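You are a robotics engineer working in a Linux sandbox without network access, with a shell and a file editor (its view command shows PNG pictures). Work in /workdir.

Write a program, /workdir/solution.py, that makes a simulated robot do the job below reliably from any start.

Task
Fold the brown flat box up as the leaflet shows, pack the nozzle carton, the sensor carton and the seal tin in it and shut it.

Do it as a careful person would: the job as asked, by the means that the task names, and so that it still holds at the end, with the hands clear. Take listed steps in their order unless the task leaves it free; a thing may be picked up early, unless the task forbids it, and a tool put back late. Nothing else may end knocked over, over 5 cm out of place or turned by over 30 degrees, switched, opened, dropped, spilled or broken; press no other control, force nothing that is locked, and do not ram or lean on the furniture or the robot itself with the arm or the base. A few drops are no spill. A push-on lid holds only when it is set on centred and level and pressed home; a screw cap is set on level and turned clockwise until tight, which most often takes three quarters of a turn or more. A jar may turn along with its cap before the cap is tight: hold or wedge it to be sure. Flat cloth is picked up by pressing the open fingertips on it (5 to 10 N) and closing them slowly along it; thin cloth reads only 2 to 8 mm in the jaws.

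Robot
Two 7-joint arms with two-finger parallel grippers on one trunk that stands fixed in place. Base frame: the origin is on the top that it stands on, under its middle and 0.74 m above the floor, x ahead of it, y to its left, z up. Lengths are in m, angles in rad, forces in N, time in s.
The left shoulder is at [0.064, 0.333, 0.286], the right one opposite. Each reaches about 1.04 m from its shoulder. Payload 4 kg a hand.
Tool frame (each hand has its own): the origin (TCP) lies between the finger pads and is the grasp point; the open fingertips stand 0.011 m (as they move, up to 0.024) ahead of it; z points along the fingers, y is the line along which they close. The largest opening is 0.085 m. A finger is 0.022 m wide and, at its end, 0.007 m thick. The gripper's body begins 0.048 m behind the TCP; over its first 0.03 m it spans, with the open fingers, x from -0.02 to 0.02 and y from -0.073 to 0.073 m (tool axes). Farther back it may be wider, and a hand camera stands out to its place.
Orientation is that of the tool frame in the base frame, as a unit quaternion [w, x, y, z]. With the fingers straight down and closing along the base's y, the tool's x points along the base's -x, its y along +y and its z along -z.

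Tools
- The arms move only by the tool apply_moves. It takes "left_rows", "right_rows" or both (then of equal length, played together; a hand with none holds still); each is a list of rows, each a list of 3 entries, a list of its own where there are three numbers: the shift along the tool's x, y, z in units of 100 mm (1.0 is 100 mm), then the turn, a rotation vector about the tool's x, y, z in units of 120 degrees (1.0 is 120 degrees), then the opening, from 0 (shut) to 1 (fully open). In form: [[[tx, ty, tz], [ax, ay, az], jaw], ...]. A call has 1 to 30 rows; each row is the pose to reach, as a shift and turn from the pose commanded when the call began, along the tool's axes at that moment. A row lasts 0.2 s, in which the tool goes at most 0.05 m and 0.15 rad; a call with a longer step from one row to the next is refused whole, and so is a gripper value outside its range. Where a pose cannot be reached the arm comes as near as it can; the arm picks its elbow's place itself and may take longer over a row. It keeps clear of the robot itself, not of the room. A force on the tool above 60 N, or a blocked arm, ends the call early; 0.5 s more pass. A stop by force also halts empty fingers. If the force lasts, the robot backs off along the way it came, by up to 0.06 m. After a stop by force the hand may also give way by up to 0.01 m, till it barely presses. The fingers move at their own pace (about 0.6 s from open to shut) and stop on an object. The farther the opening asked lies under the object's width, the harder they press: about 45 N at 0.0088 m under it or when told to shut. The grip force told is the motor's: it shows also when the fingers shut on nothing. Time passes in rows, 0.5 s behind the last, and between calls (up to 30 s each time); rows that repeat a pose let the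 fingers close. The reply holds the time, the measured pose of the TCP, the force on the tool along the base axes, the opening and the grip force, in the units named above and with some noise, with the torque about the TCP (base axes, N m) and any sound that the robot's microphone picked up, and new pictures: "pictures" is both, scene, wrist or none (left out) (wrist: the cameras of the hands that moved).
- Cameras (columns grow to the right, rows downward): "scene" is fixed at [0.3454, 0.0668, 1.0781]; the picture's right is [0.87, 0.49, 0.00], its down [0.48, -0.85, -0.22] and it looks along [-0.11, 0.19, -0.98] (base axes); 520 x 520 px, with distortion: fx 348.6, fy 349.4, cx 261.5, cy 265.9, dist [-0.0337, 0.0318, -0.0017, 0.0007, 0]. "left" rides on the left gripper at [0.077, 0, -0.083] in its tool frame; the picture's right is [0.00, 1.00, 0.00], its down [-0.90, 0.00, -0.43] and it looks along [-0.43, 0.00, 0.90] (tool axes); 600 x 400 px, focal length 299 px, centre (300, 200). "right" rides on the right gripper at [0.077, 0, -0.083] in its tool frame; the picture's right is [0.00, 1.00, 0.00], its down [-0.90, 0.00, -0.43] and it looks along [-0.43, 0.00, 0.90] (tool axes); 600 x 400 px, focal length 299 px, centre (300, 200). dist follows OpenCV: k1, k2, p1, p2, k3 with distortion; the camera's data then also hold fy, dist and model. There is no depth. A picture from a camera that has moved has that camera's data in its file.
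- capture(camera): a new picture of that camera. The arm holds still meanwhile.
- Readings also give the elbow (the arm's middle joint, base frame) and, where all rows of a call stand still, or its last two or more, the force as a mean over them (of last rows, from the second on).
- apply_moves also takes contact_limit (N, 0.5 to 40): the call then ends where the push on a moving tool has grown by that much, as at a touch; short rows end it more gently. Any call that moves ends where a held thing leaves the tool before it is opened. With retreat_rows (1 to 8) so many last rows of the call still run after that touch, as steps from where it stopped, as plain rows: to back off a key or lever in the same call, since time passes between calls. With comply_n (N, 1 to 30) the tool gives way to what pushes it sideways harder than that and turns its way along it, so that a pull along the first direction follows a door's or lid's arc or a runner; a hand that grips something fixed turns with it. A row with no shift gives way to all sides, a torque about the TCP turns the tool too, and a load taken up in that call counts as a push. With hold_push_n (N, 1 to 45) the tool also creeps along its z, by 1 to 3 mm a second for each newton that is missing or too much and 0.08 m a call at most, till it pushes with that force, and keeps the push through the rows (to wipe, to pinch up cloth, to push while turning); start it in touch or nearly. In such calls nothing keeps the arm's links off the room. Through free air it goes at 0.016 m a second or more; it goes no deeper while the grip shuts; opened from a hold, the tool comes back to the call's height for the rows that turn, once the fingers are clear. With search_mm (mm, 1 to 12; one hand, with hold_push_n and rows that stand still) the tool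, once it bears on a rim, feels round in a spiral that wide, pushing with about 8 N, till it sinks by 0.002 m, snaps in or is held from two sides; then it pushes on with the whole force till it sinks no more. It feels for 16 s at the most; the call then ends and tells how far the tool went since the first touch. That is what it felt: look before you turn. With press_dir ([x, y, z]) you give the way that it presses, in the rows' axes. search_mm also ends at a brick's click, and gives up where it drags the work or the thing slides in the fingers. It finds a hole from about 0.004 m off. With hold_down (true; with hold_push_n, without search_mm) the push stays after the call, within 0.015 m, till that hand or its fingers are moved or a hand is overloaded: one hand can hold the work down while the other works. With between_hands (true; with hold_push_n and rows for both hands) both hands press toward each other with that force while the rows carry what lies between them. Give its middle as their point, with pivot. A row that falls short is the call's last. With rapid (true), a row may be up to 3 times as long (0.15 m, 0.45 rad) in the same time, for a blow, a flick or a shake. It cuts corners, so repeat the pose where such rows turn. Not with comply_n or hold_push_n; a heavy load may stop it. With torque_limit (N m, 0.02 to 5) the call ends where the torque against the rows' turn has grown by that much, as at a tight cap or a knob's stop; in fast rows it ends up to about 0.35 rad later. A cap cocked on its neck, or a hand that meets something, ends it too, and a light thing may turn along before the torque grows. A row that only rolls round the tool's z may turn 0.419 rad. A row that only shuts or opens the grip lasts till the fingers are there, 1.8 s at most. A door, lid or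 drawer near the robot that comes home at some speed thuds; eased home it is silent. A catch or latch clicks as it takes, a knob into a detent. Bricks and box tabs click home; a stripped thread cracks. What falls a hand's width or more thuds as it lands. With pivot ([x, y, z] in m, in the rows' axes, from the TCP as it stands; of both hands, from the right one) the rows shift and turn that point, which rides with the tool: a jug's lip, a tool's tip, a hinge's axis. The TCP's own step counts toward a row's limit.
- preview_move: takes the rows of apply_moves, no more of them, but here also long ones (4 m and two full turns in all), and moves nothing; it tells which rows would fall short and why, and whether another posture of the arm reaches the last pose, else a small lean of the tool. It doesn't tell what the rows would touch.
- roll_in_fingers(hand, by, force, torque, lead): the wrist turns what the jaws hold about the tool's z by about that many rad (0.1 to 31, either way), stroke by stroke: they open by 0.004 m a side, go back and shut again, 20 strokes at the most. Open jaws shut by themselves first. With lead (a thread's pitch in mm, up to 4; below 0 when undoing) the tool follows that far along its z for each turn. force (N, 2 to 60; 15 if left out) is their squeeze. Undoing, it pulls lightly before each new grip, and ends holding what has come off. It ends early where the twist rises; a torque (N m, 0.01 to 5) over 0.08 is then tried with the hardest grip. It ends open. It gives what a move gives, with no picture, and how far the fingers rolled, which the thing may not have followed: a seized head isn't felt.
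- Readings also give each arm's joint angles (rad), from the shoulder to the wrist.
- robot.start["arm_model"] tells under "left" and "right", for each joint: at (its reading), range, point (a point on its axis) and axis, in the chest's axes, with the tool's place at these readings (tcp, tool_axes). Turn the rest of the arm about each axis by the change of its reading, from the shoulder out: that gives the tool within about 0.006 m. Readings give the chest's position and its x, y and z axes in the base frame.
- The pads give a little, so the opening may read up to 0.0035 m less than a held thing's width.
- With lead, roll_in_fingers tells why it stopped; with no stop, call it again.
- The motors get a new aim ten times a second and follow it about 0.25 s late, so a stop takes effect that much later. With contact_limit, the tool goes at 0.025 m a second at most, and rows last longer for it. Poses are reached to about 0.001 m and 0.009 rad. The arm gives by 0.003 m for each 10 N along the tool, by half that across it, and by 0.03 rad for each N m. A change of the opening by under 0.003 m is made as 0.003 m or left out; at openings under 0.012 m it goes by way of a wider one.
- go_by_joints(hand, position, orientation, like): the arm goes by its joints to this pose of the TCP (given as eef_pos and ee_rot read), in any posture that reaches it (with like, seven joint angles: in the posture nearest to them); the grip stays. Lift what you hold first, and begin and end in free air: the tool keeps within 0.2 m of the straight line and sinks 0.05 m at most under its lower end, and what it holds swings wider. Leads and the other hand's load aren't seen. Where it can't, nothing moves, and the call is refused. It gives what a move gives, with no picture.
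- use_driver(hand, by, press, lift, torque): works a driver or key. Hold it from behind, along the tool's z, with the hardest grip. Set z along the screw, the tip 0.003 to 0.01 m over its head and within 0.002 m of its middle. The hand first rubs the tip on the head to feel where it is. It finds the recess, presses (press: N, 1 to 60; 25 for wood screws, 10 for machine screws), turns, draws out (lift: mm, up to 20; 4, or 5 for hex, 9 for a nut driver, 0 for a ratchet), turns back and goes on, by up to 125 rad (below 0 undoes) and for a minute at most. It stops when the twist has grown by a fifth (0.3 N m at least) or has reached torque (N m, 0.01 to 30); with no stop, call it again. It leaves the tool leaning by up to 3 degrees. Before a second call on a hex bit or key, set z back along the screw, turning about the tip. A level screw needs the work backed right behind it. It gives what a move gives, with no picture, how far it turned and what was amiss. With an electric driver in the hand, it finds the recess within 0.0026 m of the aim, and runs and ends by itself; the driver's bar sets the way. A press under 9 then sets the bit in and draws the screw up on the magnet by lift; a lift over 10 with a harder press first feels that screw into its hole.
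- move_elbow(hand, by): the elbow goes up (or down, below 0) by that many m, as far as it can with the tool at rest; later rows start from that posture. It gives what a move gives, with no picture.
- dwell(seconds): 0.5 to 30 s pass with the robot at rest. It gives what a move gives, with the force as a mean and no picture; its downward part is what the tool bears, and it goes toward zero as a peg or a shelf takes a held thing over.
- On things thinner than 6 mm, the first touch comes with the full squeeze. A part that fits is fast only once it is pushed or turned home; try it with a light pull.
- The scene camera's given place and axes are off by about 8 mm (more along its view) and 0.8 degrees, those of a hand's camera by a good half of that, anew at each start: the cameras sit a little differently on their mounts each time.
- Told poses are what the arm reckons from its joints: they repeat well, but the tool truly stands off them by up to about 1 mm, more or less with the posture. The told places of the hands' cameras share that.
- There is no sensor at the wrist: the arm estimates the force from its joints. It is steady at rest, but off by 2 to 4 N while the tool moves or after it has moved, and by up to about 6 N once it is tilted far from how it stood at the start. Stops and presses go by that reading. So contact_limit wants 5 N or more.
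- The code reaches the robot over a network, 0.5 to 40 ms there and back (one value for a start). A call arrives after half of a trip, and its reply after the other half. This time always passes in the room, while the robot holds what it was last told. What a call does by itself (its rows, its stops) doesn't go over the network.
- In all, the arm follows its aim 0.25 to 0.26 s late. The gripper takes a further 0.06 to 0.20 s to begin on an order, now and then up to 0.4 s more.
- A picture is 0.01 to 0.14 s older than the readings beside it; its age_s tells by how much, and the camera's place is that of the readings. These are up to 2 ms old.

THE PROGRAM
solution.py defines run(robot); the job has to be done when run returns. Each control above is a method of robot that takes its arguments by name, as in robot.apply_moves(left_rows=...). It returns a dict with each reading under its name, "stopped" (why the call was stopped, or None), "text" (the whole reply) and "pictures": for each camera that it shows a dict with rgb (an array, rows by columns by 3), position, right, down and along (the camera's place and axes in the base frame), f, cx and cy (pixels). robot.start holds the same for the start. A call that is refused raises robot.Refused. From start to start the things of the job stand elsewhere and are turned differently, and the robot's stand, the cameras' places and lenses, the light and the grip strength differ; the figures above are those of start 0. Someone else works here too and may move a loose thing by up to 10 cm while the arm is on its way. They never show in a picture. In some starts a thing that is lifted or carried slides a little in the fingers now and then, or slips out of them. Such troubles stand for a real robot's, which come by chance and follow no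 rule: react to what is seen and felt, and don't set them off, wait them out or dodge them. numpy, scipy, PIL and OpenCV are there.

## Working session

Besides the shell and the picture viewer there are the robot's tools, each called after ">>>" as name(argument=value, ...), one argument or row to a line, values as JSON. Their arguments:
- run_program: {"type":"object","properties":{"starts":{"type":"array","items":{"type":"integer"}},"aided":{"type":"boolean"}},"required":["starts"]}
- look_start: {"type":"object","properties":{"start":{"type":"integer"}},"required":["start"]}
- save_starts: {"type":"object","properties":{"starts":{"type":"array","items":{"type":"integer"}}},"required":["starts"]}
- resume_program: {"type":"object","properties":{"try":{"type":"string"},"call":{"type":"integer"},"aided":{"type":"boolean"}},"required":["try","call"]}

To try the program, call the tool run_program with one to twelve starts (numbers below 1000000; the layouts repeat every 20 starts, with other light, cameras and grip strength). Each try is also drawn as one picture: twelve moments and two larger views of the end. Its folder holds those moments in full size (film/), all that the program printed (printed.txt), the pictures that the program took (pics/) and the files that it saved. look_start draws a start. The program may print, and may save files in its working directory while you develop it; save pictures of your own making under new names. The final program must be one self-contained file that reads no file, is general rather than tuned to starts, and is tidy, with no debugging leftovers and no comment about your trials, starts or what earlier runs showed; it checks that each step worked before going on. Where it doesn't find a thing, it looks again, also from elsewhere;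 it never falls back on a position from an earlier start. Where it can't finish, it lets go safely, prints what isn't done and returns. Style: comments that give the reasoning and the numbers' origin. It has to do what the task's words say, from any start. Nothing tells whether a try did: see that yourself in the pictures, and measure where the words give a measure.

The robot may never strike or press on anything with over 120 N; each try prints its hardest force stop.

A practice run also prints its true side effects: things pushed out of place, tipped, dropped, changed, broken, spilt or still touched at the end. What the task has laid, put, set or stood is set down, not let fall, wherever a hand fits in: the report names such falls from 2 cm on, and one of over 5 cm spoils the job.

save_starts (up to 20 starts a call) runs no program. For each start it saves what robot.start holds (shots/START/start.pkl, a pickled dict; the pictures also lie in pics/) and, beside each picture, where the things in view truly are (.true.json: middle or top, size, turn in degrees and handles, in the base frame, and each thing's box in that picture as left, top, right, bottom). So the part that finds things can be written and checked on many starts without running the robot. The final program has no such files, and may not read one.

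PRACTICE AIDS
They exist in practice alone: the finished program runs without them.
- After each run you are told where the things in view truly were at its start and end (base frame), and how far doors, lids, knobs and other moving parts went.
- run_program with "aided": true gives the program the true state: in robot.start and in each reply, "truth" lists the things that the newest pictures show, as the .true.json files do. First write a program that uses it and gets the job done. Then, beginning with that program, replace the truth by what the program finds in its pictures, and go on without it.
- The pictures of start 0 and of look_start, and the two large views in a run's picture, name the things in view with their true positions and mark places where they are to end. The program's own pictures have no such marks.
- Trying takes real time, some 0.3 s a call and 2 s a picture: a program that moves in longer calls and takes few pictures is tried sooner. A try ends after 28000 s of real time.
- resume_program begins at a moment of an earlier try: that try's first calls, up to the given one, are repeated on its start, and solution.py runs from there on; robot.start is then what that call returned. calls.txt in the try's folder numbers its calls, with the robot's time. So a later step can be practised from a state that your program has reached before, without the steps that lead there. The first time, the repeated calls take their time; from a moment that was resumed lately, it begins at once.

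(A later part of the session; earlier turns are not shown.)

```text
truly, at the end (base frame, m): brown flat box middle [0.293, -0.032, 0.002], turned 4.0 degrees; nozzle carton middle [0.264, -0.046, 0.013], turned -177.0 degrees; brown flat box inside top [0.293, -0.031, 0.003], turned 4.0 degrees; sensor carton middle [0.278, 0.011, 0.013], turned -176.0 degrees; seal tin middle [0.339, -0.042, 0.013], turned -92.0 degrees; brown flat box right back ear middle [0.346, 0.048, 0.025], turned to 92.1 degrees (shut 90.0, open 0.0); brown flat box back wall middle [0.287, 0.05, 0.026], turned to 87.6 degrees (shut 90.0, open 0.0); brown flat box left back ear middle [0.229, 0.041, 0.025], turned to 92.2 degrees (shut 90.0, open 0.0); brown flat box lid middle [0.292, -0.025, 0.051], turned to 92.0 degrees (shut 90.0, open 0.0); brown flat box right lid wing middle [0.372, -0.024, 0.032], turned to 96.2 degrees (shut 90.0, open 0.0); brown flat box right side middle [0.379, -0.027, 0.026], turned to 91.1 degrees (shut 90.0, open 0.0); brown flat box left lid wing middle [0.212, -0.034, 0.032], turned to 95.1 degrees (shut 90.0, open 0.0); brown flat box left side middle [0.207, -0.038, 0.026], turned to 91.2 degrees (shut 90.0, open 0.0); brown flat box wall top middle [0.298, -0.111, 0.051], turned to 80.9 degrees (shut 90.0, open 0.0); brown flat box lid flap middle [0.297, -0.102, 0.032], turned to 87.7 degrees (shut 90.0, open 0.0); brown flat box inner wall middle [0.297, -0.107, 0.027], turned to 98.2 degrees (shut 90.0, open 0.0)
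truly, parts that move: brown flat box right front ear turns from 90 (shut) to 0 (open) degrees: -0 at the start, -78.7 to 162.6 on the way, 89.6 at the end; brown flat box right back ear turns from 90 (shut) to 0 (open) degrees: 0 at the start, -78.7 to 163.7 on the way, 92.1 at the end; brown flat box right lid wing turns from 90 (shut) to 0 (open) degrees: 0 at the start, 0 to 164.2 on the way, 96.2 at the end; brown flat box right side turns from 90 (shut) to 0 (open) degrees: 0 at the start, 0 to 160.9 on the way, 91.1 at the end; brown flat box inner wall turns from 90 (shut) to 0 (open) degrees: 0 at the start, 0 to 109.6 on the way, 98.2 at the end; brown flat box wall top turns from 90 (shut) to 0 (open) degrees: -0 at the start, -0.1 to 92.7 on the way, 80.9 at the end; brown flat box front wall turns from 90 (shut) to 0 (open) degrees: -0 at the start, -0.2 to 90 on the way, 89.5 at the end; brown flat box back wall turns from 90 (shut) to 0 (open) degrees: -0 at the start, -1.1 to 90.6 on the way, 87.6 at the end
The box is folded, packed and shut.

start 90: the program ran to its end; ended at 1205 s after 553 calls; force stops 0; side effects: none; picture: runs/082_start90/film.png
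truly, at the start (base frame, m): brown flat box middle [0.235, -0.313, 0.002], turned -15.0 degrees; nozzle carton middle [0.298, -0.59, 0.01], turned -105.0 degrees; brown flat box inside top [0.235, -0.311, 0.003], turned -15.0 degrees; sensor carton middle [0.218, 0.075, 0.01], turned -68.0 degrees; seal tin middle [0.142, -0.544, 0.01], turned 161.0 degrees; brown flat box lid flap middle [0.315, -0.02, 0.002], turned to 0.0 degrees (shut 90.0, open 0.0); brown flat box right lid wing middle [0.388, -0.136, 0.002], turned to 0.0 degrees (shut 90.0, open 0.0); brown flat box lid middle [0.29, -0.113, 0.002], turned to 0.0 degrees (shut 90.0, open 0.0); brown flat box left lid wing middle [0.193, -0.083, 0.002], turned to 0.0 degrees (shut 90.0, open 0.0); brown flat box right back ear middle [0.37, -0.24, 0.002], turned to 0.0 degrees (shut 90.0, open 0.0); brown flat box back wall middle [0.263, -0.21, 0.002], turned to -0.0 degrees (shut 90.0, open 0.0); brown flat box left back ear middle [0.156, -0.181, 0.002], turned to 0.0 degrees (shut 90.0, open 0.0); brown flat box right front ear middle [0.313, -0.446, 0.002], turned to -0.0 degrees (shut 90.0, open 0.0); brown flat box right side middle [0.342, -0.342, 0.002], turned to 0.0 degrees (shut 90.0, open 0.0); brown flat box inner wall middle [0.192, -0.468, 0.002], turned to 0.0 degrees (shut 90.0, open 0.0); brown flat box wall top middle [0.199, -0.442, 0.002], turned to -0.0 degrees (shut 90.0, open 0.0)
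truly, at the end (base frame, m): brown flat box middle [0.302, 0.003, 0.002], turned 14.0 degrees; nozzle carton middle [0.275, -0.016, 0.013], turned -167.0 degrees; brown flat box inside top [0.302, 0.005, 0.003], turned 14.0 degrees; sensor carton middle [0.277, 0.044, 0.013], turned -167.0 degrees; brown flat box lid middle [0.301, 0.01, 0.051], turned to 92.0 degrees (shut 90.0, open 0.0); brown flat box wall top middle [0.321, -0.073, 0.051], turned to 81.2 degrees (shut 90.0, open 0.0); brown flat box right lid wing middle [0.38, 0.026, 0.032], turned to 94.4 degrees (shut 90.0, open 0.0); brown flat box right side middle [0.386, 0.024, 0.026], turned to 90.7 degrees (shut 90.0, open 0.0); brown flat box lid flap middle [0.319, -0.065, 0.031], turned to 87.6 degrees (shut 90.0, open 0.0); brown flat box inner wall middle [0.32, -0.069, 0.027], turned to 97.8 degrees (shut 90.0, open 0.0); brown flat box front wall middle [0.322, -0.076, 0.026], turned to 89.5 degrees (shut 90.0, open 0.0); brown flat box back wall middle [0.283, 0.084, 0.026], turned to 87.7 degrees (shut 90.0, open 0.0); brown flat box left lid wing middle [0.223, -0.012, 0.032], turned to 93.6 degrees (shut 90.0, open 0.0); brown flat box left back ear middle [0.228, 0.064, 0.025], turned to 93.2 degrees (shut 90.0, open 0.0); brown flat box left side middle [0.219, -0.017, 0.026], turned to 91.4 degrees (shut 90.0, open 0.0)
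truly, parts that move: brown flat box lid flap turns from 90 (shut) to 0 (open) degrees: 0 at the start, 0 to 116.5 on the way, 87.6 at the end; brown flat box right lid wing turns from 90 (shut) to 0 (open) degrees: 0 at the start, 0 to 161.9 on the way, 94.4 at the end; brown flat box lid turns from 90 (shut) to 0 (open) degrees: 0 at the start, -0.3 to 92 on the way, 92 at the end; brown flat box left lid wing turns from 90 (shut) to 0 (open) degrees: 0 at the start, 0 to 159.9 on the way, 93.6 at the end; brown flat box right back ear turns from 90 (shut) to 0 (open) degrees: 0 at the start, -75.2 to 160.8 on the way, 92.8 at the end; brown flat box back wall turns from 90 (shut) to 0 (open) degrees: -0 at the start, -1 to 90.6 on the way, 87.7 at the end; brown flat box left back ear turns from 90 (shut) to 0 (open) degrees: 0 at the start, -78.1 to 165.5 on the way, 93.2 at the end; brown flat box right front ear turns from 90 (shut) to 0 (open) degrees: -0 at the start, -78.7 to 160.2 on the way, 89.6 at the end
The box is folded, packed and shut.

start 93: the program ran to its end; ended at 1104 s after 531 calls; force stops 0; side effects: none; picture: runs/082_start93/film.png
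truly, at the start (base frame, m): brown flat box middle [0.228, 0.067, 0.002], turned 17.0 degrees; nozzle carton middle [0.077, -0.12, 0.01], turned -156.0 degrees; brown flat box inside top [0.227, 0.069, 0.003], turned 17.0 degrees; sensor carton middle [0.315, 0.485, 0.01], turned 135.0 degrees; brown flat box right lid wing middle [0.263, 0.298, 0.002], turned to 0.0 degrees (shut 90.0, open 0.0); brown flat box right back ear middle [0.303, 0.2, 0.002], turned to 0.0 degrees (shut 90.0, open 0.0); brown flat box right front ear middle [0.365, -0.004, 0.002], turned to -0.0 degrees (shut 90.0, open 0.0); brown flat box right side middle [0.334, 0.099, 0.002], turned to 0.0 degrees (shut 90.0, open 0.0); brown flat box inner wall middle [0.274, -0.088, 0.002], turned to 0.0 degrees (shut 90.0, open 0.0); brown flat box wall top middle [0.266, -0.061, 0.002], turned to -0.0 degrees (shut 90.0, open 0.0); brown flat box lid middle [0.168, 0.265, 0.002], turned to 0.0 degrees (shut 90.0, open 0.0); brown flat box front wall middle [0.258, -0.035, 0.002], turned to -0.0 degrees (shut 90.0, open 0.0); brown flat box back wall middle [0.197, 0.169, 0.002], turned to -0.0 degrees (shut 90.0, open 0.0); brown flat box lid flap middle [0.14, 0.358, 0.002], turned to 0.0 degrees (shut 90.0, open 0.0); brown flat box left front ear middle [0.152, -0.068, 0.002], turned to -0.0 degrees (shut 90.0, open 0.0)
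truly, at the end (base frame, m): brown flat box middle [0.303, 0.004, 0.002], turned 13.0 degrees; nozzle carton middle [0.275, -0.013, 0.013], turned -167.0 degrees; brown flat box inside top [0.303, 0.005, 0.003], turned 13.0 degrees; sensor carton middle [0.278, 0.046, 0.013], turned 14.0 degrees; seal tin middle [0.35, 0.004, 0.013], turned 88.0 degrees; brown flat box lid middle [0.302, 0.01, 0.05], turned to 92.7 degrees (shut 90.0, open 0.0); brown flat box wall top middle [0.322, -0.073, 0.051], turned to 81.2 degrees (shut 90.0, open 0.0); brown flat box right lid wing middle [0.38, 0.026, 0.031], turned to 96.1 degrees (shut 90.0, open 0.0); brown flat box right side middle [0.387, 0.024, 0.026], turned to 91.0 degrees (shut 90.0, open 0.0); brown flat box lid flap middle [0.32, -0.065, 0.029], turned to 87.0 degrees (shut 90.0, open 0.0); brown flat box inner wall middle [0.321, -0.069, 0.027], turned to 97.9 degrees (shut 90.0, open 0.0); brown flat box front wall middle [0.323, -0.076, 0.026], turned to 89.5 degrees (shut 90.0, open 0.0); brown flat box back wall middle [0.284, 0.084, 0.026], turned to 87.7 degrees (shut 90.0, open 0.0); brown flat box left lid wing middle [0.224, -0.011, 0.031], turned to 94.1 degrees (shut 90.0, open 0.0); brown flat box left back ear middle [0.229, 0.065, 0.025], turned to 92.8 degrees (shut 90.0, open 0.0); brown flat box left side middle [0.22, -0.016, 0.026], turned to 91.4 degrees (shut 90.0, open 0.0)
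truly, parts that move: brown flat box right lid wing turns from 90 (shut) to 0 (open) degrees: 0 at the start, 0 to 164 on the way, 96.1 at the end; brown flat box right back ear turns from 90 (shut) to 0 (open) degrees: 0 at the start, -78.6 to 161.1 on the way, 92.7 at the end; brown flat box right front ear turns from 90 (shut) to 0 (open) degrees: -0 at the start, -78.6 to 158.8 on the way, 89.6 at the end; brown flat box right side turns from 90 (shut) to 0 (open) degrees: 0 at the start, 0 to 160.9 on the way, 91 at the end; brown flat box inner wall turns from 90 (shut) to 0 (open) degrees: 0 at the start, 0 to 109 on the way, 97.9 at the end; brown flat box wall top turns from 90 (shut) to 0 (open) degrees: -0 at the start, -0 to 92.6 on the way, 81.2 at the end; brown flat box lid turns from 90 (shut) to 0 (open) degrees: 0 at the start, -0.4 to 92.7 on the way, 92.7 at the end; brown flat box front wall turns from 90 (shut) to 0 (open) degrees: -0 at the start, -1 to 90.4 on the way, 89.5 at the end
The box is folded, packed and shut.
```

View /workdir/runs/082_start84/film.png

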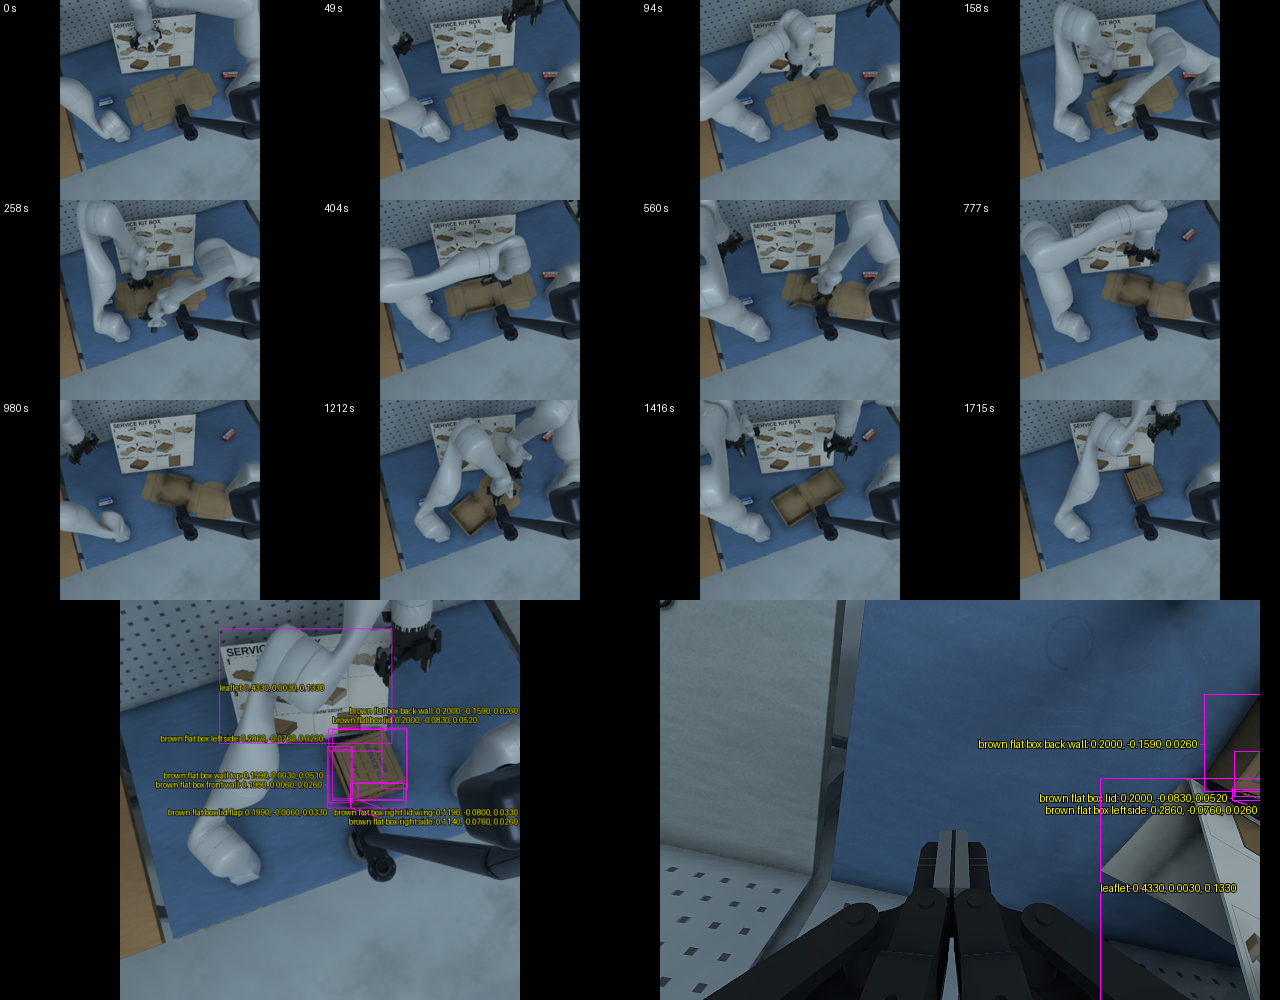

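```bash
cd /workdir; ls runs/082_start84 runs/082_start84/film; ls runs/082_start84/pics | grep png | tr '\n' ' '; awk '{printf "%s:%s:%s ", $1,$2,substr($4,1,2)}' runs/082_start84/calls.txt | cut -c1-200; sed -n 395,520p solution.py
```

```text
runs/082_start84:
calls.txt
film
film.png
pics
printed.txt
solution.py

runs/082_start84/film:
00_0s.png
01_49s.png
02_94s.png
03_158s.png
04_258s.png
05_404s.png
06_560s.png
07_777s.png
08_980s.png
09_1212s.png
10_1416s.png
11_1715s.png
000_left.png 000_right.png 000_scene.png 016_left.png 019_left.png 027_left.png 029_left.png 033_right.png 035_right.png 042_right.png 045_right.png 047_right.png 052_right.png 057_right.png 062_left.png 067_left.png 071_left.png 080_left.png 091_left.png 095_left.png 103_right.png 108_left.png 135_right.png 138_right.png 143_left.png 155_left.png 160_left.png 162_left.png 170_right.png 195_left.png 202_left.png 205_left.png 212_right.png 225_right.png 229_right.png 233_left.png 244_left.png 249_left.png 253_right.png 261_left.png 274_right.png 277_right.png 285_left.png 291_right.png 303_left.png 305_left.png 311_left.png 320_left.png 322_left.png 327_right.png 332_left.png 344_right.png 348_right.png 357_left.png 377_left.png 380_left.png 392_left.png 395_left.png 406_left.png 409_left.png 422_left.png 425_left.png 436_left.png 440_left.png 451_left.png 454_left.png 464_left.png 467_left.png 478_left.png 481_left.png 493_left.png 496_left.png 508_left.png 511_left.png 522_left.png 525_left.png 537_left.png 540_left.png 546_right.png 554_left.png 564_right.png 568_right.png 570_right.png 576_left.png 589_right.png 592_right.png 595_left.png 601_left.png 605_left.png 611_right.png 620_right.png 622_right.png 626_left.png 630_right.png 649_left.png 652_left.png 663_right.png 667_left.png 690_right.png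 693_right.png 698_right.png 707_right.png 709_right.png 712_right.png 718_left.png 737_right.png 739_right.png 745_right.png 761_right.png 763_right.png 767_right.png 787_right.png 789_right.png 794_right.png 809_right.png 811_right.png 815_left.png 827_left.png 831_left.png 833_left.png 838_right.png 849_left.png 852_left.png 857_left.png 871_left.png 875_left.png 878_left.png 899_left.png 902_left.png 1:1.5:ap 2:2.8:ap 3:4.6:ap 4:6.3:ap 5:8.0:ap 6:9.2:ap 7:10.2:go 8:12.7:ap 9:15.2:ap 10:17.8:ap 11:20.5:go 12:22.0:ap 13:22.0:ca 14:23.8:ap 15:23.8:ca 16:25.3:ap 17:26.2:mo 18:27.7:ap 19:29.5:mo 20:30.
        chords = [(3, 0, turn) for turn in range(3)] if abs(a[0] - b[0]) < 2.8 else []
        for timing in chords + list(product(range(3), repeat=3)):
            path = poses(timing, 16)
            balls = np.vstack([arm_balls(hand, *pose, gap) for pose in path[1:-1]])
            near = np.vstack([hand_balls(*pose, gap) for pose in path[1:-1]])
            room = min(ball_gap(balls, other) - 0.01, (self.room.hand_distance(near[:, :3]) - near[:, 3]).min())
            if room > best[0] + 0.002:
                best = room, timing, path
            if room > 0.025:
                break
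        room, timing, path = best
        longest = max(max(np.linalg.norm(p1 - p0) / 0.045, np.linalg.norm(rot_vector(R0.T @ R1)) / 0.135)
                      for (p0, R0), (p1, R1) in zip(path, path[1:]))
        return room, [(*pose, gap) for pose in poses(timing, max(1, int(np.ceil(longest * 16))))[1:]]

    def swing(self, hand, p, R, gap=None):
        self.rise(hand)
        self.travel(hand, self.route(hand, (self.p[hand], self.R[hand]), (p, R), self.gap[hand] if gap is None else gap)[1])

    def travel(self, hand, poses, **options):
        """The arm answers a roll of the hand by swinging its elbow out of line, so that is raised again on the way."""
        while poses:
            rolls = np.array([to_polar(hand, p, R)[5] for p, R, _ in poses]) - to_polar(hand, self.p[hand], self.R[hand])[5]
            count = max(1, np.sum(np.maximum.accumulate(np.abs(rolls)) < 0.8))
            self.play(hand, poses[:count], **options)
            poses = poses[count:]
            self.raise_elbow(hand)
        # Rows are steps from the pose last commanded, so a stop can leave an offset; in free air it shows.
        p, R = self.measured(hand)
        if np.linalg.norm(p - self.p[hand]) > 0.002 or np.linalg.norm(rot_vector(R.T @ self.R[hand])) > 0.015:
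            self.p[hand], self.R[hand] = p, R

    def raise_elbow(self, hand):
        """With the upper arm upright, the first joint can wind up; reaching out from there would flip the arm over."""
        bearing = to_polar(hand, self.p[hand], self.R[hand])[0] * np.sign(SHOULDER[hand][1])
        if abs(self.reading[hand + "_joint angles"][0] + bearing) > 1.25 and self.p[hand][2] > HIGH - 0.01:
            self.elbow_up(hand)
        astray = high_elbow(hand, self.p[hand] - WRIST * self.R[hand][:, 2]) - self.reading[hand + "_elbow"]
        if np.linalg.norm(astray) > 0.04:
            try:
                self.reading = self.robot.move_elbow(hand=hand, by=float(astray[2] + 0.02))
            except self.robot.Refused as refusal:
                print(f"The {hand} elbow stays where it is: {refusal}")

    def make_way(self, hand, points):
        """Takes this hand up and out to its own side, the farther, the nearer the other comes with these points."""
        side = np.sign(SHOULDER[hand][1])
        bearing = np.interp((side * np.asarray(points)[..., 1]).max(), [-0.2, 0.05, 0.25], rad([-25, 10, 55]))
        now = to_polar(hand, self.p[hand], self.R[hand])
        self.rise(hand)
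        if side * now[0] < bearing - 0.05:
            self.swing(hand, *from_polar(hand, [side * bearing, 0.31, HIGH, 0, 0, np.clip(now[5], -2.2, 2.2)]))

    def elbow_up(self, hand):
        """Takes the plain posture, with the whole arm in one upright plane."""
        polar = to_polar(hand, self.p[hand], self.R[hand])
        side = np.sign(SHOULDER[hand][1])
        x, y, z, w = Rotation.from_matrix(self.R[hand]).as_quat()
        like = [-side * polar[0], 0.1, 0, 1.7, 0, 1.3, -side * polar[5]]
        try:
            self.reading = self.robot.go_by_joints(hand=hand, position=self.p[hand].tolist(),
                                                   orientation=[float(v) for v in (w, x, y, z)],
                                                   like=[float(v) for v in like])
        except self.robot.Refused as refusal:
            print(f"The {hand} arm keeps its posture: {refusal}")


# ---------------------------------------------------------------------------------------------
# Sight. Each camera has its own colour cast, so colours are told against the bench's blue, by
# two ratios that shade leaves alone: "warm" is log(red / blue), "green" is green against both.
# Against the bench, card is 0.94 warm, anything white or grey about 0.5, the tin 0.55 green.
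# ---------------------------------------------------------------------------------------------

def sample(image, uv):
    image = image.astype(np.uint8) if image.dtype == bool else image
    flat = np.asarray(uv, np.float32).reshape(-1, 2)
    padded = np.resize(flat, (-(-len(flat) // 1000), 1000, 2))  # remap takes fewer than 32767 rows
    values = cv2.remap(image, padded, None, cv2.INTER_LINEAR, borderMode=cv2.BORDER_REPLICATE)
    return values.ravel()[:len(flat)].reshape(uv.shape[:-1])


class Camera:
    def __init__(self):
        self.mount = np.zeros(6)  # its turn and shift from the told place, in its own axes
        self.blue = np.zeros(2)  # the bench's warm and green


def ring(x, y, z, radius):
    return np.array([x, y, z]) + radius * np.array([heading(a) for a in rad(range(0, 360, 15))])


ROBOT_PARTS = [np.vstack([ring(0.06, y, 0, 0.05), ring(0.06, y, 0.2, 0.056), ring(0.06, y, 0.33, 0.07)]) for y in (0.33, -0.33)]
ROBOT_PARTS += [np.vstack([ring(0, 0, 0, 0.05), ring(0.02, 0, 0.085, 0.04), ring(-0.06, 0, 0.06, 0.03)]),
                np.vstack([ring(0.02, 0, 0.08, 0.022), ring(-0.06, 0, 0.38, 0.022)])]


BALL = unit([corner for corner in product((-1, 0, 1), repeat=3) if any(corner)]) * 1.1
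LEAFLET = np.array([[depth, across, z] for depth, z in ((0, 0), (0.193, 0), (0.138, 0.265)) for across in (-0.215, 0.215)])


class View:
    """A picture of a hand's camera, taken with the fingers this far open."""

    def __init__(self, picture, camera, gap, room):
        self.camera, self.room = camera, room
        self.axes = np.column_stack([picture[name] for name in ("right", "down", "along")])
        self.position = np.array(picture["position"])
        self.focal, self.centre = picture["f"], np.array([picture["cx"], picture["cy"]])
        red, green, blue = cv2.split(np.log(cv2.GaussianBlur(picture["rgb"].astype(np.float32), (0, 0), 0.7) + 4))
        self.ratios, self.light = (red - blue, green - (red + blue) / 2), (red + green + blue) / 3
        self.clear = np.zeros(self.light.shape, np.uint8)
        top, half = round(226 + 220 * gap), int(1180 * gap)  # the fingers fill the lower corners
        self.clear[3:top, 3:-3] = self.clear[top:385, 300 - half:300 + half] = 1
        for part in ROBOT_PARTS:
            self.fill(self.clear, part, 0)

    @property
    def eye(self):
        return self.position + self.axes @ self.camera.mount[3:]

    def project(self, points):
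        local = (points - self.eye) @ (self.axes @ rot(self.camera.mount[:3]))
        return self.centre + self.focal * local[..., :2] / np.maximum(local[..., 2:], 0.01)

    def on_level(self, uv, height):
        axes = self.axes @ rot(self.camera.mount[:3])
```

```bash
cd /workdir && sed -n 283,412p src/d_job.py; sed -n 548,636p src/c_plan.py; sed -n 326,373p src/c_plan.py; sed -n 335,385p runs/082_start84/calls.txt | awk '{printf "%s:%s:%s ", $1,$2,substr($4,1,4)}'; python - <<'E'
import json
for n in ('348_right','357_left','377_left','380_left','392_left','395_left','406_left','540_left','546_right','554_left'):
    d=json.load(open('/workdir/runs/082_start84/pics/%s.json'%n)); print(n,{k:(v if not isinstance(v,list) else [round(x,3) for x in v]) for k,v in d.items() if k in('position','along','down')})
E
```

```text
    def descend(self, plan, stations):
        """Makes a stroke that needs no second hand, which keeps off all these places of the box."""
        self.arms.make_way(OTHER[plan.hand], np.vstack([self.span(plan.stroke, place) for place in stations]))
        self.approach(plan.hand, plan.stroke)
        self.arms.follow(plan.hand, *self.in_world(plan.stroke))

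    def set_upright(self, plan):
        self.descend(plan, [self.place])
        for gap in (0.0, 0.03):
            self.arms.grip(plan.hand, gap)
        self.arms.rise(plan.hand)

    def seat(self, plan):
        arms = self.arms
        self.descend(plan, [self.place])
        for _ in range(3):
            if arms.clicks < 2 and arms.give(plan.hand)[2] < 0.009:
                arms.go(plan.hand, arms.p[plan.hand] - Z * 0.003, step=0.003)
        arms.rise(plan.hand)

    def slide(self, slides, way):
        pinching = bool(standing(self.angles))
        plan, stations = slides.plan(way, 1 if pinching else 0.13)  # dragging fingers must not slip off the base
        hand, arms = plan.hand, self.arms
        self.descend(plan, stations)
        if pinching:
            arms.grip(hand, 0.0)
        p, R = plan.stroke.ways[-1][0], plan.stroke.R
        places = [between(a, b, f) for a, b in zip(stations, stations[1:]) for f in (1 / 3, 2 / 3, 1)]
        self.place = between(self.place, stations[-1], 1 if pinching else 0.6)
        arms.play(hand, [(placed(place, p), rot(Z * place[2]) @ R, arms.gap[hand]) for place in places], carrying=pinching)
        if pinching:
            arms.grip(hand, 0.03)
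        arms.rise(hand)
        self.moved = pinching and len(stations) == len(way)

    def take(self, name, plan):
        """Grips an item, after a last look from just above it. Returns False if that shows it elsewhere."""
        arms, hand, width = self.arms, plan.hand, ITEMS[name][1]
        place = self.room.items[name]
        arms.make_way(OTHER[hand], np.vstack([self.span(plan.take, place), self.span(plan.put, plan.target)]))
        self.hover(hand, plan.take, place)
        arms.go(hand, self.in_world(plan.take, place)[0][0][0] + Z * 0.02)
        seen = self.sight(name, [self.view(hand)], place)
        if seen is None:
            raise Snag(f"the {name} is not where it was")
        seen[2] = place[2] + (0 if name == "seal tin" else wrap(2 * (seen[2] - place[2])) / 2)
        self.room.items[name] = seen
        if apart(seen, place) > 0.012 or abs(seen[2] - place[2]) > rad(15):
            arms.rise(hand)
            return False
        ways, R = self.in_world(plan.take, seen)
        arms.follow(hand, ways[:-1], R)
        if not arms.follow(hand, ways[-1:], R, contact_limit=10):
            self.cramped.add(name)
            raise Snag(f"a finger met something on its way down to the {name}")
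        arms.grip(hand, width - 0.009)
        self.check_grip(hand, name)
        return True

    def check_grip(self, hand, name):
        if abs(self.arms.opening(hand) - ITEMS[name][1]) > 0.006:
            raise Snag(f"the {name} is not in the fingers")

    def put(self, name, hand, stroke, target):
        """The item travels as low as the way allows, in case it slips, and is lowered till it bears."""
        arms = self.arms
        ways, R = self.in_world(stroke, target)
        above, down = ways[0][0], ways[-1][0]
        for height in (above[2], 0.2, HIGH):
            room, rows = arms.route(hand, (over(hand, arms.p[hand], height), arms.R[hand]),
                                    (over(hand, above, height), R), arms.gap[hand])
            if room > 0.005:
                break
        arms.rise(hand, height, carrying=True)
        arms.travel(hand, rows, carrying=True)
        arms.go(hand, above, step=0.025, carrying=True)
        self.check_grip(hand, name)
        arms.go(hand, down - Z * 0.001, step=0.005, carrying=True, contact_limit=7)
        self.check_grip(hand, name)
        if arms.p[hand][2] > down[2] + 0.012:
            raise Snag(f"the {name} met something on its way down")
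        self.room.items[name] = np.array(target)
        arms.grip(hand, ways[-1][1])
        arms.rise(hand)

    def carry(self, name, plan):
        """Returns whether the item was set down at the plan's target."""
        try:
            taken = self.take(name, plan)
            if taken:
                self.put(name, plan.hand, plan.put, plan.target)
            return taken
        except Snag as snag:
            self.lost.add(name)
            if "left the tool" in str(snag):
                self.room.items[name] = self.arms.p[plan.hand] * [1, 1, 0]
            self.room.failed[plan.choice] += isinstance(snag, OutOfReach)
            if self.arms.gap[plan.hand] < ITEMS[name][1] and abs(self.arms.opening(plan.hand) - ITEMS[name][1]) < 0.006:
                self.put(name, plan.hand, plan.take, self.room.items[name])
            raise

    def draw_clear(self, name, middle, axes):
        """For an item that the fingers can't get round as it lies."""
        arms, card = self.arms, obstacles(self.place, self.angles, self.packed)
        self.attempt(name + " drawn clear", 2 * TRIES)
        plan = NO_PLAN
        if abs(axes[2, 2]) > FLAT:
            plan = plan_push(name, self.room.items[name], middle[2] + ITEM_HEIGHT / 2, self.place[2], self.room, card)
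        pressing = not plan.hand
        if pressing:
            plan = plan_topple(name, middle, axes, self.room, card)
        if not plan.hand:
            raise GiveUp(f"no hand can get at the {name}")
        hand, here, ((*above, down, (end, _, step)), R, _) = plan.hand, np.zeros(3), plan.stroke
        self.lost.add(name)
        self.cramped.discard(name)
        arms.make_way(OTHER[hand], self.span(plan.stroke, here))
        self.hover(hand, plan.stroke, here)
        arms.follow(hand, above[:1], R)
        touched = not arms.follow(hand, above[1:] + [down], R, contact_limit=6)
        end = end * [1, 1, 0] + Z * arms.p[hand][2]
        if pressing and touched:
            arms.go(hand, end, step=step, hold_push_n=6, press_dir=(-R[2]).tolist())
            arms.p[hand], arms.R[hand] = arms.measured(hand)
        elif not pressing:
            arms.go(hand, end, step=step, contact_limit=15)
        arms.rise(hand)
        self.look()

def seats(pinching):
    """Shut fingers pressed on the wall top, to click its tabs into the base; if need be, after another pinch."""
    track = [(-0.0705, 0.11, 0.055, 0.045), *STRADDLE, *PINCH_HOME, *RELEASE] if pinching else []
    track += [(-0.0775, RIM + 0.06, 0.0, 0.045), (-0.0775, RIM + 0.006, 0.0, 0.015), (-0.0775, RIM - 0.005, 0.0, 0.003)]
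    return Variants(jaw_strokes((0, -0.03, 0.03), track))


@lru_cache(None)
def drags():
    """The flat blank has nothing to grip. It follows fingertips pressed on it with about 9 N, by 0.6 of their way."""
    strokes = holds((-0.05, 0.05), (-0.045, 0.045), Z[None] * 9, 3)
    return Variants([Stroke(ways[:2] + [(ways[2][0] + Z * (PRESS - 0.004), HOLD_GAP, 0.004)], R, cost)
                     for ways, R, cost in strokes])


@lru_cache(None)
def pinches(name):
    """Grips on a standing side wall, which set it upright, and by which the box is slid."""
    strokes = []
    for spot, side, lean in product((0, -0.04, 0.04), (1, -1), (0, 15, -15, 30, -30)):
        R = downward(Y * side, lean)
        p = np.array([SIGN[name[-1]] * 0.0865, spot, 0.026 + PAD * abs(R[2, 0])]) - tip(0) * R[:, 2]
        strokes.append(Stroke([(p + Z * 0.06, 0.04, 0.045), (p, 0.04, 0.012)], R, 0.0002 * abs(lean) + 0.05 * abs(spot)))
    return Variants(strokes)


def between(a, b, fraction):
    return np.array(a) + fraction * np.array([b[0] - a[0], b[1] - a[1], wrap(b[2] - a[2])])


def standing(angles):
    return [side for side in SIDES if angles[side] > 60]


class Slides:
    """The places to which the box can be slid from start, on a lattice, and the shortest ways there."""
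    SCALE = np.array([1, 1, 0.2])  # a turn moves the blank's far parts by about 0.2 m a radian

    def __init__(self, angles, start, room):
        self.square = np.round(start[2] / np.pi) * np.pi
        points, sides = card_points(angles), standing(angles)
        yaws = self.square + rad(np.arange(-56, 57, 7)) if sides else [start[2]]
        lattice = product(np.arange(0.02, 0.31, 0.015), np.arange(-0.3, 0.31, 0.025), yaws)
        places = np.array([start, *lattice])
        # The blank's middle of mass stays well on the bench.
        margin = np.array([min(room.card_margin(points, place), room.on_bench(placed(place, points.mean(axis=0))) - 0.035)
                           for place in places])
        # The box may begin in a tight spot; it may then stay as tight while it leaves.
        near = np.linalg.norm((places - start) * self.SCALE, axis=1) < 0.06
        able = margin > np.where(near, min(margin[0] - 0.001, 0.005), 0.005)
        self.places, self.margin = places[able], margin[able]
        self.in_way = [{name for name in room.items if room.item_distance(placed(place, points), name).min() < 0.006}
                       for place in self.places]
        self.in_way[0] = set()
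        options = list(product(HANDS, [pinches(side) for side in sides] or [drags()]))
        self.strokes = [(hand, stroke) for hand, variants in options for stroke in variants.strokes]
        self.cost = np.concatenate([variants.cost for _, variants in options])
        self.grips = np.array([np.concatenate([variants.margins(hand, place, room) for hand, variants in options])
                               for place in self.places])
        i, j = cKDTree(self.places * self.SCALE).query_pairs(0.04, output_type="ndarray").T
        held = ((self.grips[i] > 0.002) & (self.grips[j] > 0.002)).any(axis=1)
        i, j = i[held], j[held]
        toll = 1 + 100 * np.maximum(0.015 - self.margin, 0) + 3 * np.array([len(names) for names in self.in_way])
        length = np.linalg.norm((self.places[i] - self.places[j]) * self.SCALE, axis=1) * (toll[i] + toll[j]) / 2
        graph = coo_matrix((length + 1e-6, (i, j)), shape=(len(toll),) * 2)
        self.length, self.previous = dijkstra(graph, directed=False, indices=0, return_predecessors=True)

    def way(self, end):
        way = [end]
        while way[0]:
            way.insert(0, self.previous[way[0]])
        return way

    def plan(self, way, longest):
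        """The grip that takes the box farthest along the way, and the places that it passes."""
        margins = np.minimum.accumulate(self.grips[way])
        gone = np.linalg.norm((self.places[way] - self.places[0]) * self.SCALE, axis=1)
        count = np.sum((margins.max(axis=1) > 0.002) & (np.maximum.accumulate(gone) < longest))
        score = np.where(margins[count - 1] > 0.002, margins[count - 1] - self.cost, -1)
        return Plan(score.max(), *self.strokes[score.argmax()]), self.places[way[:count]]


# Where the items go, in the box's frame: a finger's room apart, clear of the wings, which come down
# along the side walls, and of the flap, which swings in behind the front wall.
SLOTS = {"nozzle carton": (-0.031, -0.009), "sensor carton": (-0.014, 0.047), "seal tin": (0.043, -0.010)}
# The steep leans reach in under the own shoulder. Beyond 43 toward the camera, that would meet the bench.
GRIP_LEANS = (0, 8, -8, 17, -17, 30, -30, 43, -43, -55)


OVERHANG = 0.03  # the base may stand out over the bench's edge by a sixth of its width


class Variants:
    """The variants of a stroke, with the room that each takes up on its way, and down and up from travel height."""

    def __init__(self, strokes):
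        self.strokes = strokes
        self.cost = np.array([s.cost for s in strokes])
        self.camera = np.array([s.R[:, 0] for s in strokes])
        self.spot = np.array([s.ways[len(s.ways) // 2][0] for s in strokes])
        telling = self._telling(strokes[0].ways)
        balls, tcps = [], []
        for ways, R, _ in strokes:
            poses = [ways[i][:2] for i in telling]
            ends = [ways[0]] + [ways[-1]] * (len(ways) > 3)
            poses += [(np.array([p[0], p[1], z]), gap) for p, gap, _ in ends for z in (0.16, 0.24, HIGH)]
            balls.append(np.vstack([hand_balls(p, R, gap) for p, gap in poses]))
            tcps.append([p for p, _ in poses])
        self.balls, self.tcps = np.array(balls), np.array(tcps)
        self.wrists = self.tcps - WRIST * np.array([s.R[:, 2] for s in strokes])[:, None]

    @staticmethod
    def _telling(ways):
        chosen = [0]
        for i, (p, _, _) in enumerate(ways):
            if min(np.linalg.norm(p - ways[j][0]) for j in chosen) > 0.025:
                chosen.append(i)
        lowest = int(np.argmin([p[2] for p, _, _ in ways]))
        return sorted({*chosen, lowest})

    def margins(self, hand, place, room, items=(), card=None):
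        reach = reach_margin(hand, placed(place, self.wrists), (self.camera @ rot(Z * place[2]).T)[:, None])
        # The robot's own guard keeps the TCP 0.075 off a line in the mast's front, and flange and wrist 0.13 off the other arm.
        x, y, z = np.moveaxis(placed(place, self.tcps), -1, 0)
        links = placed(place, [(self.tcps + self.wrists) / 2, self.wrists]) - SHOULDER[OTHER[hand]]
        off_other = np.linalg.norm(links[..., :2], axis=-1).min(axis=0)
        guarded = np.minimum(np.hypot(x - 0.046 + 0.25 * z, y) - 0.075, off_other - 0.13)
        margin = np.minimum(np.minimum(reach, guarded).min(axis=1), ROOMY)
        able = margin > 0
        balls = self.balls[able]
        points = placed(place, balls[..., :3])
        clear = room.hand_distance(points, items)
        if card is not None:
            clear = np.minimum(clear, card.query(points)[0] + 0.005)  # the fingers are flatter than their balls
        margin[able] = np.minimum(margin[able], (clear - balls[..., 3]).min(axis=1, initial=1))
        return margin

335:686.9:move 336:688.4:appl 337:689.2:move 338:690.2:appl 339:691.5:appl 340:693.6:move 341:694.9:appl 342:696.4:move 343:697.8:appl 344:697.8:capt 345:699.2:appl 346:700.2:move 347:700.3:capt 348:711.2:appl 349:712.2:move 350:713.9:appl 351:714.8:move 352:715.8:appl 353:717.3:appl 354:719.3:move 355:720.7:appl 356:722.2:move 357:723.5:appl 358:723.6:capt 359:725.1:appl 360:726.1:move 361:726.2:capt 362:736.7:appl 363:737.7:move 364:739.4:appl 365:740.2:move 366:741.2:appl 367:742.6:appl 368:744.6:move 369:746.0:appl 370:747.4:move 371:748.7:appl 372:749.5:move 373:749.6:capt 374:750.9:appl 375:752.1:move 376:752.1:capt 377:762.8:appl 378:763.9:move 379:765.6:appl 380:766.4:move 381:767.4:appl 382:768.8:appl 383:770.8:move 384:772.2:appl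 385:773.7:move 348_right {'position': [0.249, -0.003, 0.417], 'down': [-0.68, 0.696, 0.231], 'along': [-0.158, 0.169, -0.973]}
357_left {'position': [0.173, -0.316, 0.237], 'down': [0.266, 0.827, -0.494], 'along': [-0.15, -0.471, -0.869]}
377_left {'position': [0.139, -0.073, 0.417], 'down': [-0.803, 0.551, 0.226], 'along': [-0.187, 0.126, -0.974]}
380_left {'position': [0.275, -0.084, 0.403], 'down': [-0.747, 0.511, 0.425], 'along': [-0.351, 0.24, -0.905]}
392_left {'position': [0.138, -0.072, 0.416], 'down': [-0.806, 0.546, 0.229], 'along': [-0.186, 0.134, -0.973]}
395_left {'position': [0.274, -0.083, 0.403], 'down': [-0.749, 0.507, 0.427], 'along': [-0.35, 0.245, -0.904]}
406_left {'position': [0.138, -0.072, 0.417], 'down': [-0.803, 0.552, 0.226], 'along': [-0.186, 0.129, -0.974]}
540_left {'position': [0.274, -0.044, 0.403], 'down': [-0.75, 0.508, 0.423], 'along': [-0.347, 0.242, -0.906]}
546_right {'position': [0.212, -0.113, 0.386], 'down': [-0.139, 0.781, 0.609], 'along': [-0.102, 0.6, -0.793]}
554_left {'position': [0.103, 0.183, 0.398], 'down': [0.655, -0.637, 0.406], 'along': [0.532, 0.006, -0.847]}
```

```bash
cd /workdir && sed -n 255,395p solution.py
```

```text
    """Moves the hands through poses in the base frame, keeping track of what each was last told."""
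    ROWS = 30  # the most that a call takes

    def __init__(self, robot, room):
        self.robot, self.room = robot, room
        self.reading = robot.start
        self.p, self.R, self.gap = {}, {}, {}
        self.clicks = 0
        for hand in HANDS:
            self.p[hand], self.R[hand] = self.measured(hand)
            self.gap[hand] = min(OPEN, self.opening(hand))

    def measured(self, hand):
        w, x, y, z = self.reading[hand + "_ee_rot"]
        return np.array(self.reading[hand + "_eef_pos"], float), Rotation.from_quat([x, y, z, w]).as_matrix()

    def force(self, hand):
        return np.array(self.reading[hand + "_contact_force"], float)

    def opening(self, hand):
        return self.reading[hand + "_finger_gap"]

    def give(self, hand):
        """The arm yields to a load by about 1 mm for 2 N, which tells the load better than the force reading."""
        return self.measured(hand)[0] - self.p[hand]

    def balls(self, hand):
        return arm_balls(hand, self.p[hand], self.R[hand], self.gap[hand], self.reading[hand + "_elbow"])

    def rows(self, hand, poses):
        p0, R0 = self.p[hand], self.R[hand]
        return [[(R0.T @ (p - p0) / 0.1).tolist(), (rot_vector(R0.T @ R) / rad(120)).tolist(), float(gap / OPEN)]
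                for p, R, gap in poses]

    def play(self, hand, poses, carrying=False, **options):
        """Goes through (p, R, gap) poses, one a row. Returns False if a contact limit ended the move."""
        other = OTHER[hand]
        while poses:
            batch, poses = poses[:self.ROWS], poses[self.ROWS:]
            try:
                self.reading = self.robot.apply_moves(**{hand + "_rows": self.rows(hand, batch)}, **options)
            except self.robot.Refused as refusal:
                raise Snag(f"a move was refused: {refusal}") from None
            self.p[hand], self.R[hand], self.gap[hand] = batch[-1]
            text, stopped = self.reading["text"], self.reading["stopped"]
            self.clicks += " ".join(re.findall(r"heard: (.*)", text)).count("click")
            if not stopped and "out of reach" not in text:
                continue
            row = re.search(r"row (\d+)", stopped or text)
            done = min(int(row.group(1)), len(batch)) if row else len(batch)
            self.p[hand], self.R[hand], self.gap[hand] = *self.measured(hand), batch[done - 1][2]
            if not stopped:
                raise OutOfReach(f"the {hand} hand did not reach its pose")
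            # A stop leaves both hands where they are, and so also ends the other's push.
            pushing = self.p[other], self.R[other]
            self.p[other], self.R[other] = self.measured(other)
            if "left the tool" in stopped and not carrying:
                # Card that was only pressed on counts as held; leaving it is meant.
                if np.linalg.norm(pushing[0] - self.p[other]) > 0.003:
                    self.go(other, *pushing, step=0.005)
                rest = batch[done - 1:] + poses
                poses = self.line(hand, *rest[0], step=0.02) + rest[1:]
            elif "contact_limit" in options and "passed its limit" not in stopped and "left the tool" not in stopped:
                return False
            else:
                raise Snag(stopped.split(";")[0])
        return True

    def line(self, hand, p, R=None, gap=None, step=0.04, start=None):
        """Poses on a straight line, within the 0.05 m and 0.15 rad that a row may go."""
        p0, R0, gap0 = start or (self.p[hand], self.R[hand], self.gap[hand])
        turn = rot_vector(R0.T @ (R0 if R is None else R))
        count = max(1, int(np.ceil(max(np.linalg.norm(p - p0) / step, np.linalg.norm(turn) / min(0.13, 5 * step)))))
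        return [(p0 + (p - p0) * f, R0 @ rot(turn * f), gap0 if gap is None else gap)
                for f in np.arange(1, count + 1) / count]

    def go(self, hand, p, R=None, gap=None, step=0.04, **options):
        return self.play(hand, self.line(hand, np.asarray(p, float), R, gap, step), **options)

    def follow(self, hand, ways, R, **options):
        """Goes through (point, gap, step a row) ways with the tool's orientation fixed."""
        poses = []
        for p, gap, step in ways:
            if step > 0:
                poses += self.line(hand, p, R, gap, step, poses[-1] if poses else None)
                continue
            if not self.play(hand, poses, **options):
                return False
            poses = []
            if step == INSIST:
                self.insist(hand)
            self.reading = self.robot.dwell(seconds=SETTLING)
        return self.play(hand, poses, **options)

    def insist(self, hand):
        """Pushes on till the hand truly is where it was sent."""
        aim = self.p[hand]
        for _ in range(3):
            short = aim - self.measured(hand)[0]
            if np.linalg.norm(short) < 0.002 or np.linalg.norm(self.force(hand)) > 35:
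                break
            self.go(hand, self.p[hand] + short, step=0.003)

    def grip(self, hand, gap):
        self.play(hand, [(self.p[hand], self.R[hand], gap)])

    def rise(self, hand, height=HIGH, **options):
        """Straight up. Where the wrist then meets the other arm's elbow, the hand steps aside from it."""
        for steps_left in (2, 1, 0):
            p = self.p[hand]
            try:
                if p[2] < height - 0.002:
                    ways = [(over(hand, p, min(height, p[2] + 0.03)), None, 0.015), (over(hand, p, height), None, 0.045)]
                    self.follow(hand, ways, None, **options)
                return
            except OutOfReach:
                if not steps_left or self.p[hand][2] < 0.15 or "other arm" not in self.reading["text"]:
                    raise
                away = unit((self.p[hand] - self.reading[OTHER[hand] + "_elbow"]) * [1, 1, 0])
                self.go(hand, self.p[hand] + 0.04 * away, **options)

    def route(self, hand, start, end, gap):
        """The least room on the best way from one pose to another, and its rows.

        It leads round the arm's own base, never rolling the camera past the shoulder, where the last
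        joint ends. The robot does not keep its hands off each other or off the room, so bearing,
        reach and the hand's own turn are each timed early, evenly or late, whichever passes best."""
        a, b = to_polar(hand, *start), to_polar(hand, *end)
        other = self.balls(OTHER[hand])

        def poses(timing, count):
            f = np.arange(count + 1)[:, None] / count
            shares = np.hstack([f, np.minimum(2 * f, 1), np.maximum(2 * f - 1, 0)])
            polar = a + (b - a) * shares[:, [timing[0] % 3, timing[1], 0, *[timing[2]] * 3]]
            if timing[0] == 3:  # the wrist takes the chord, as far as the shoulder lets it
                x, y, _ = ((1 - f) * a[1] * heading(a[0]) + f * b[1] * heading(b[0])).T
                polar[:, 0], polar[:, 1] = np.arctan2(y, x), np.maximum(np.hypot(x, y), min(a[1], b[1], 0.26))
            return [from_polar(hand, row) for row in polar]

        best = -1, None, None
        chords = [(3, 0, turn) for turn in range(3)] if abs(a[0] - b[0]) < 2.8 else []
```

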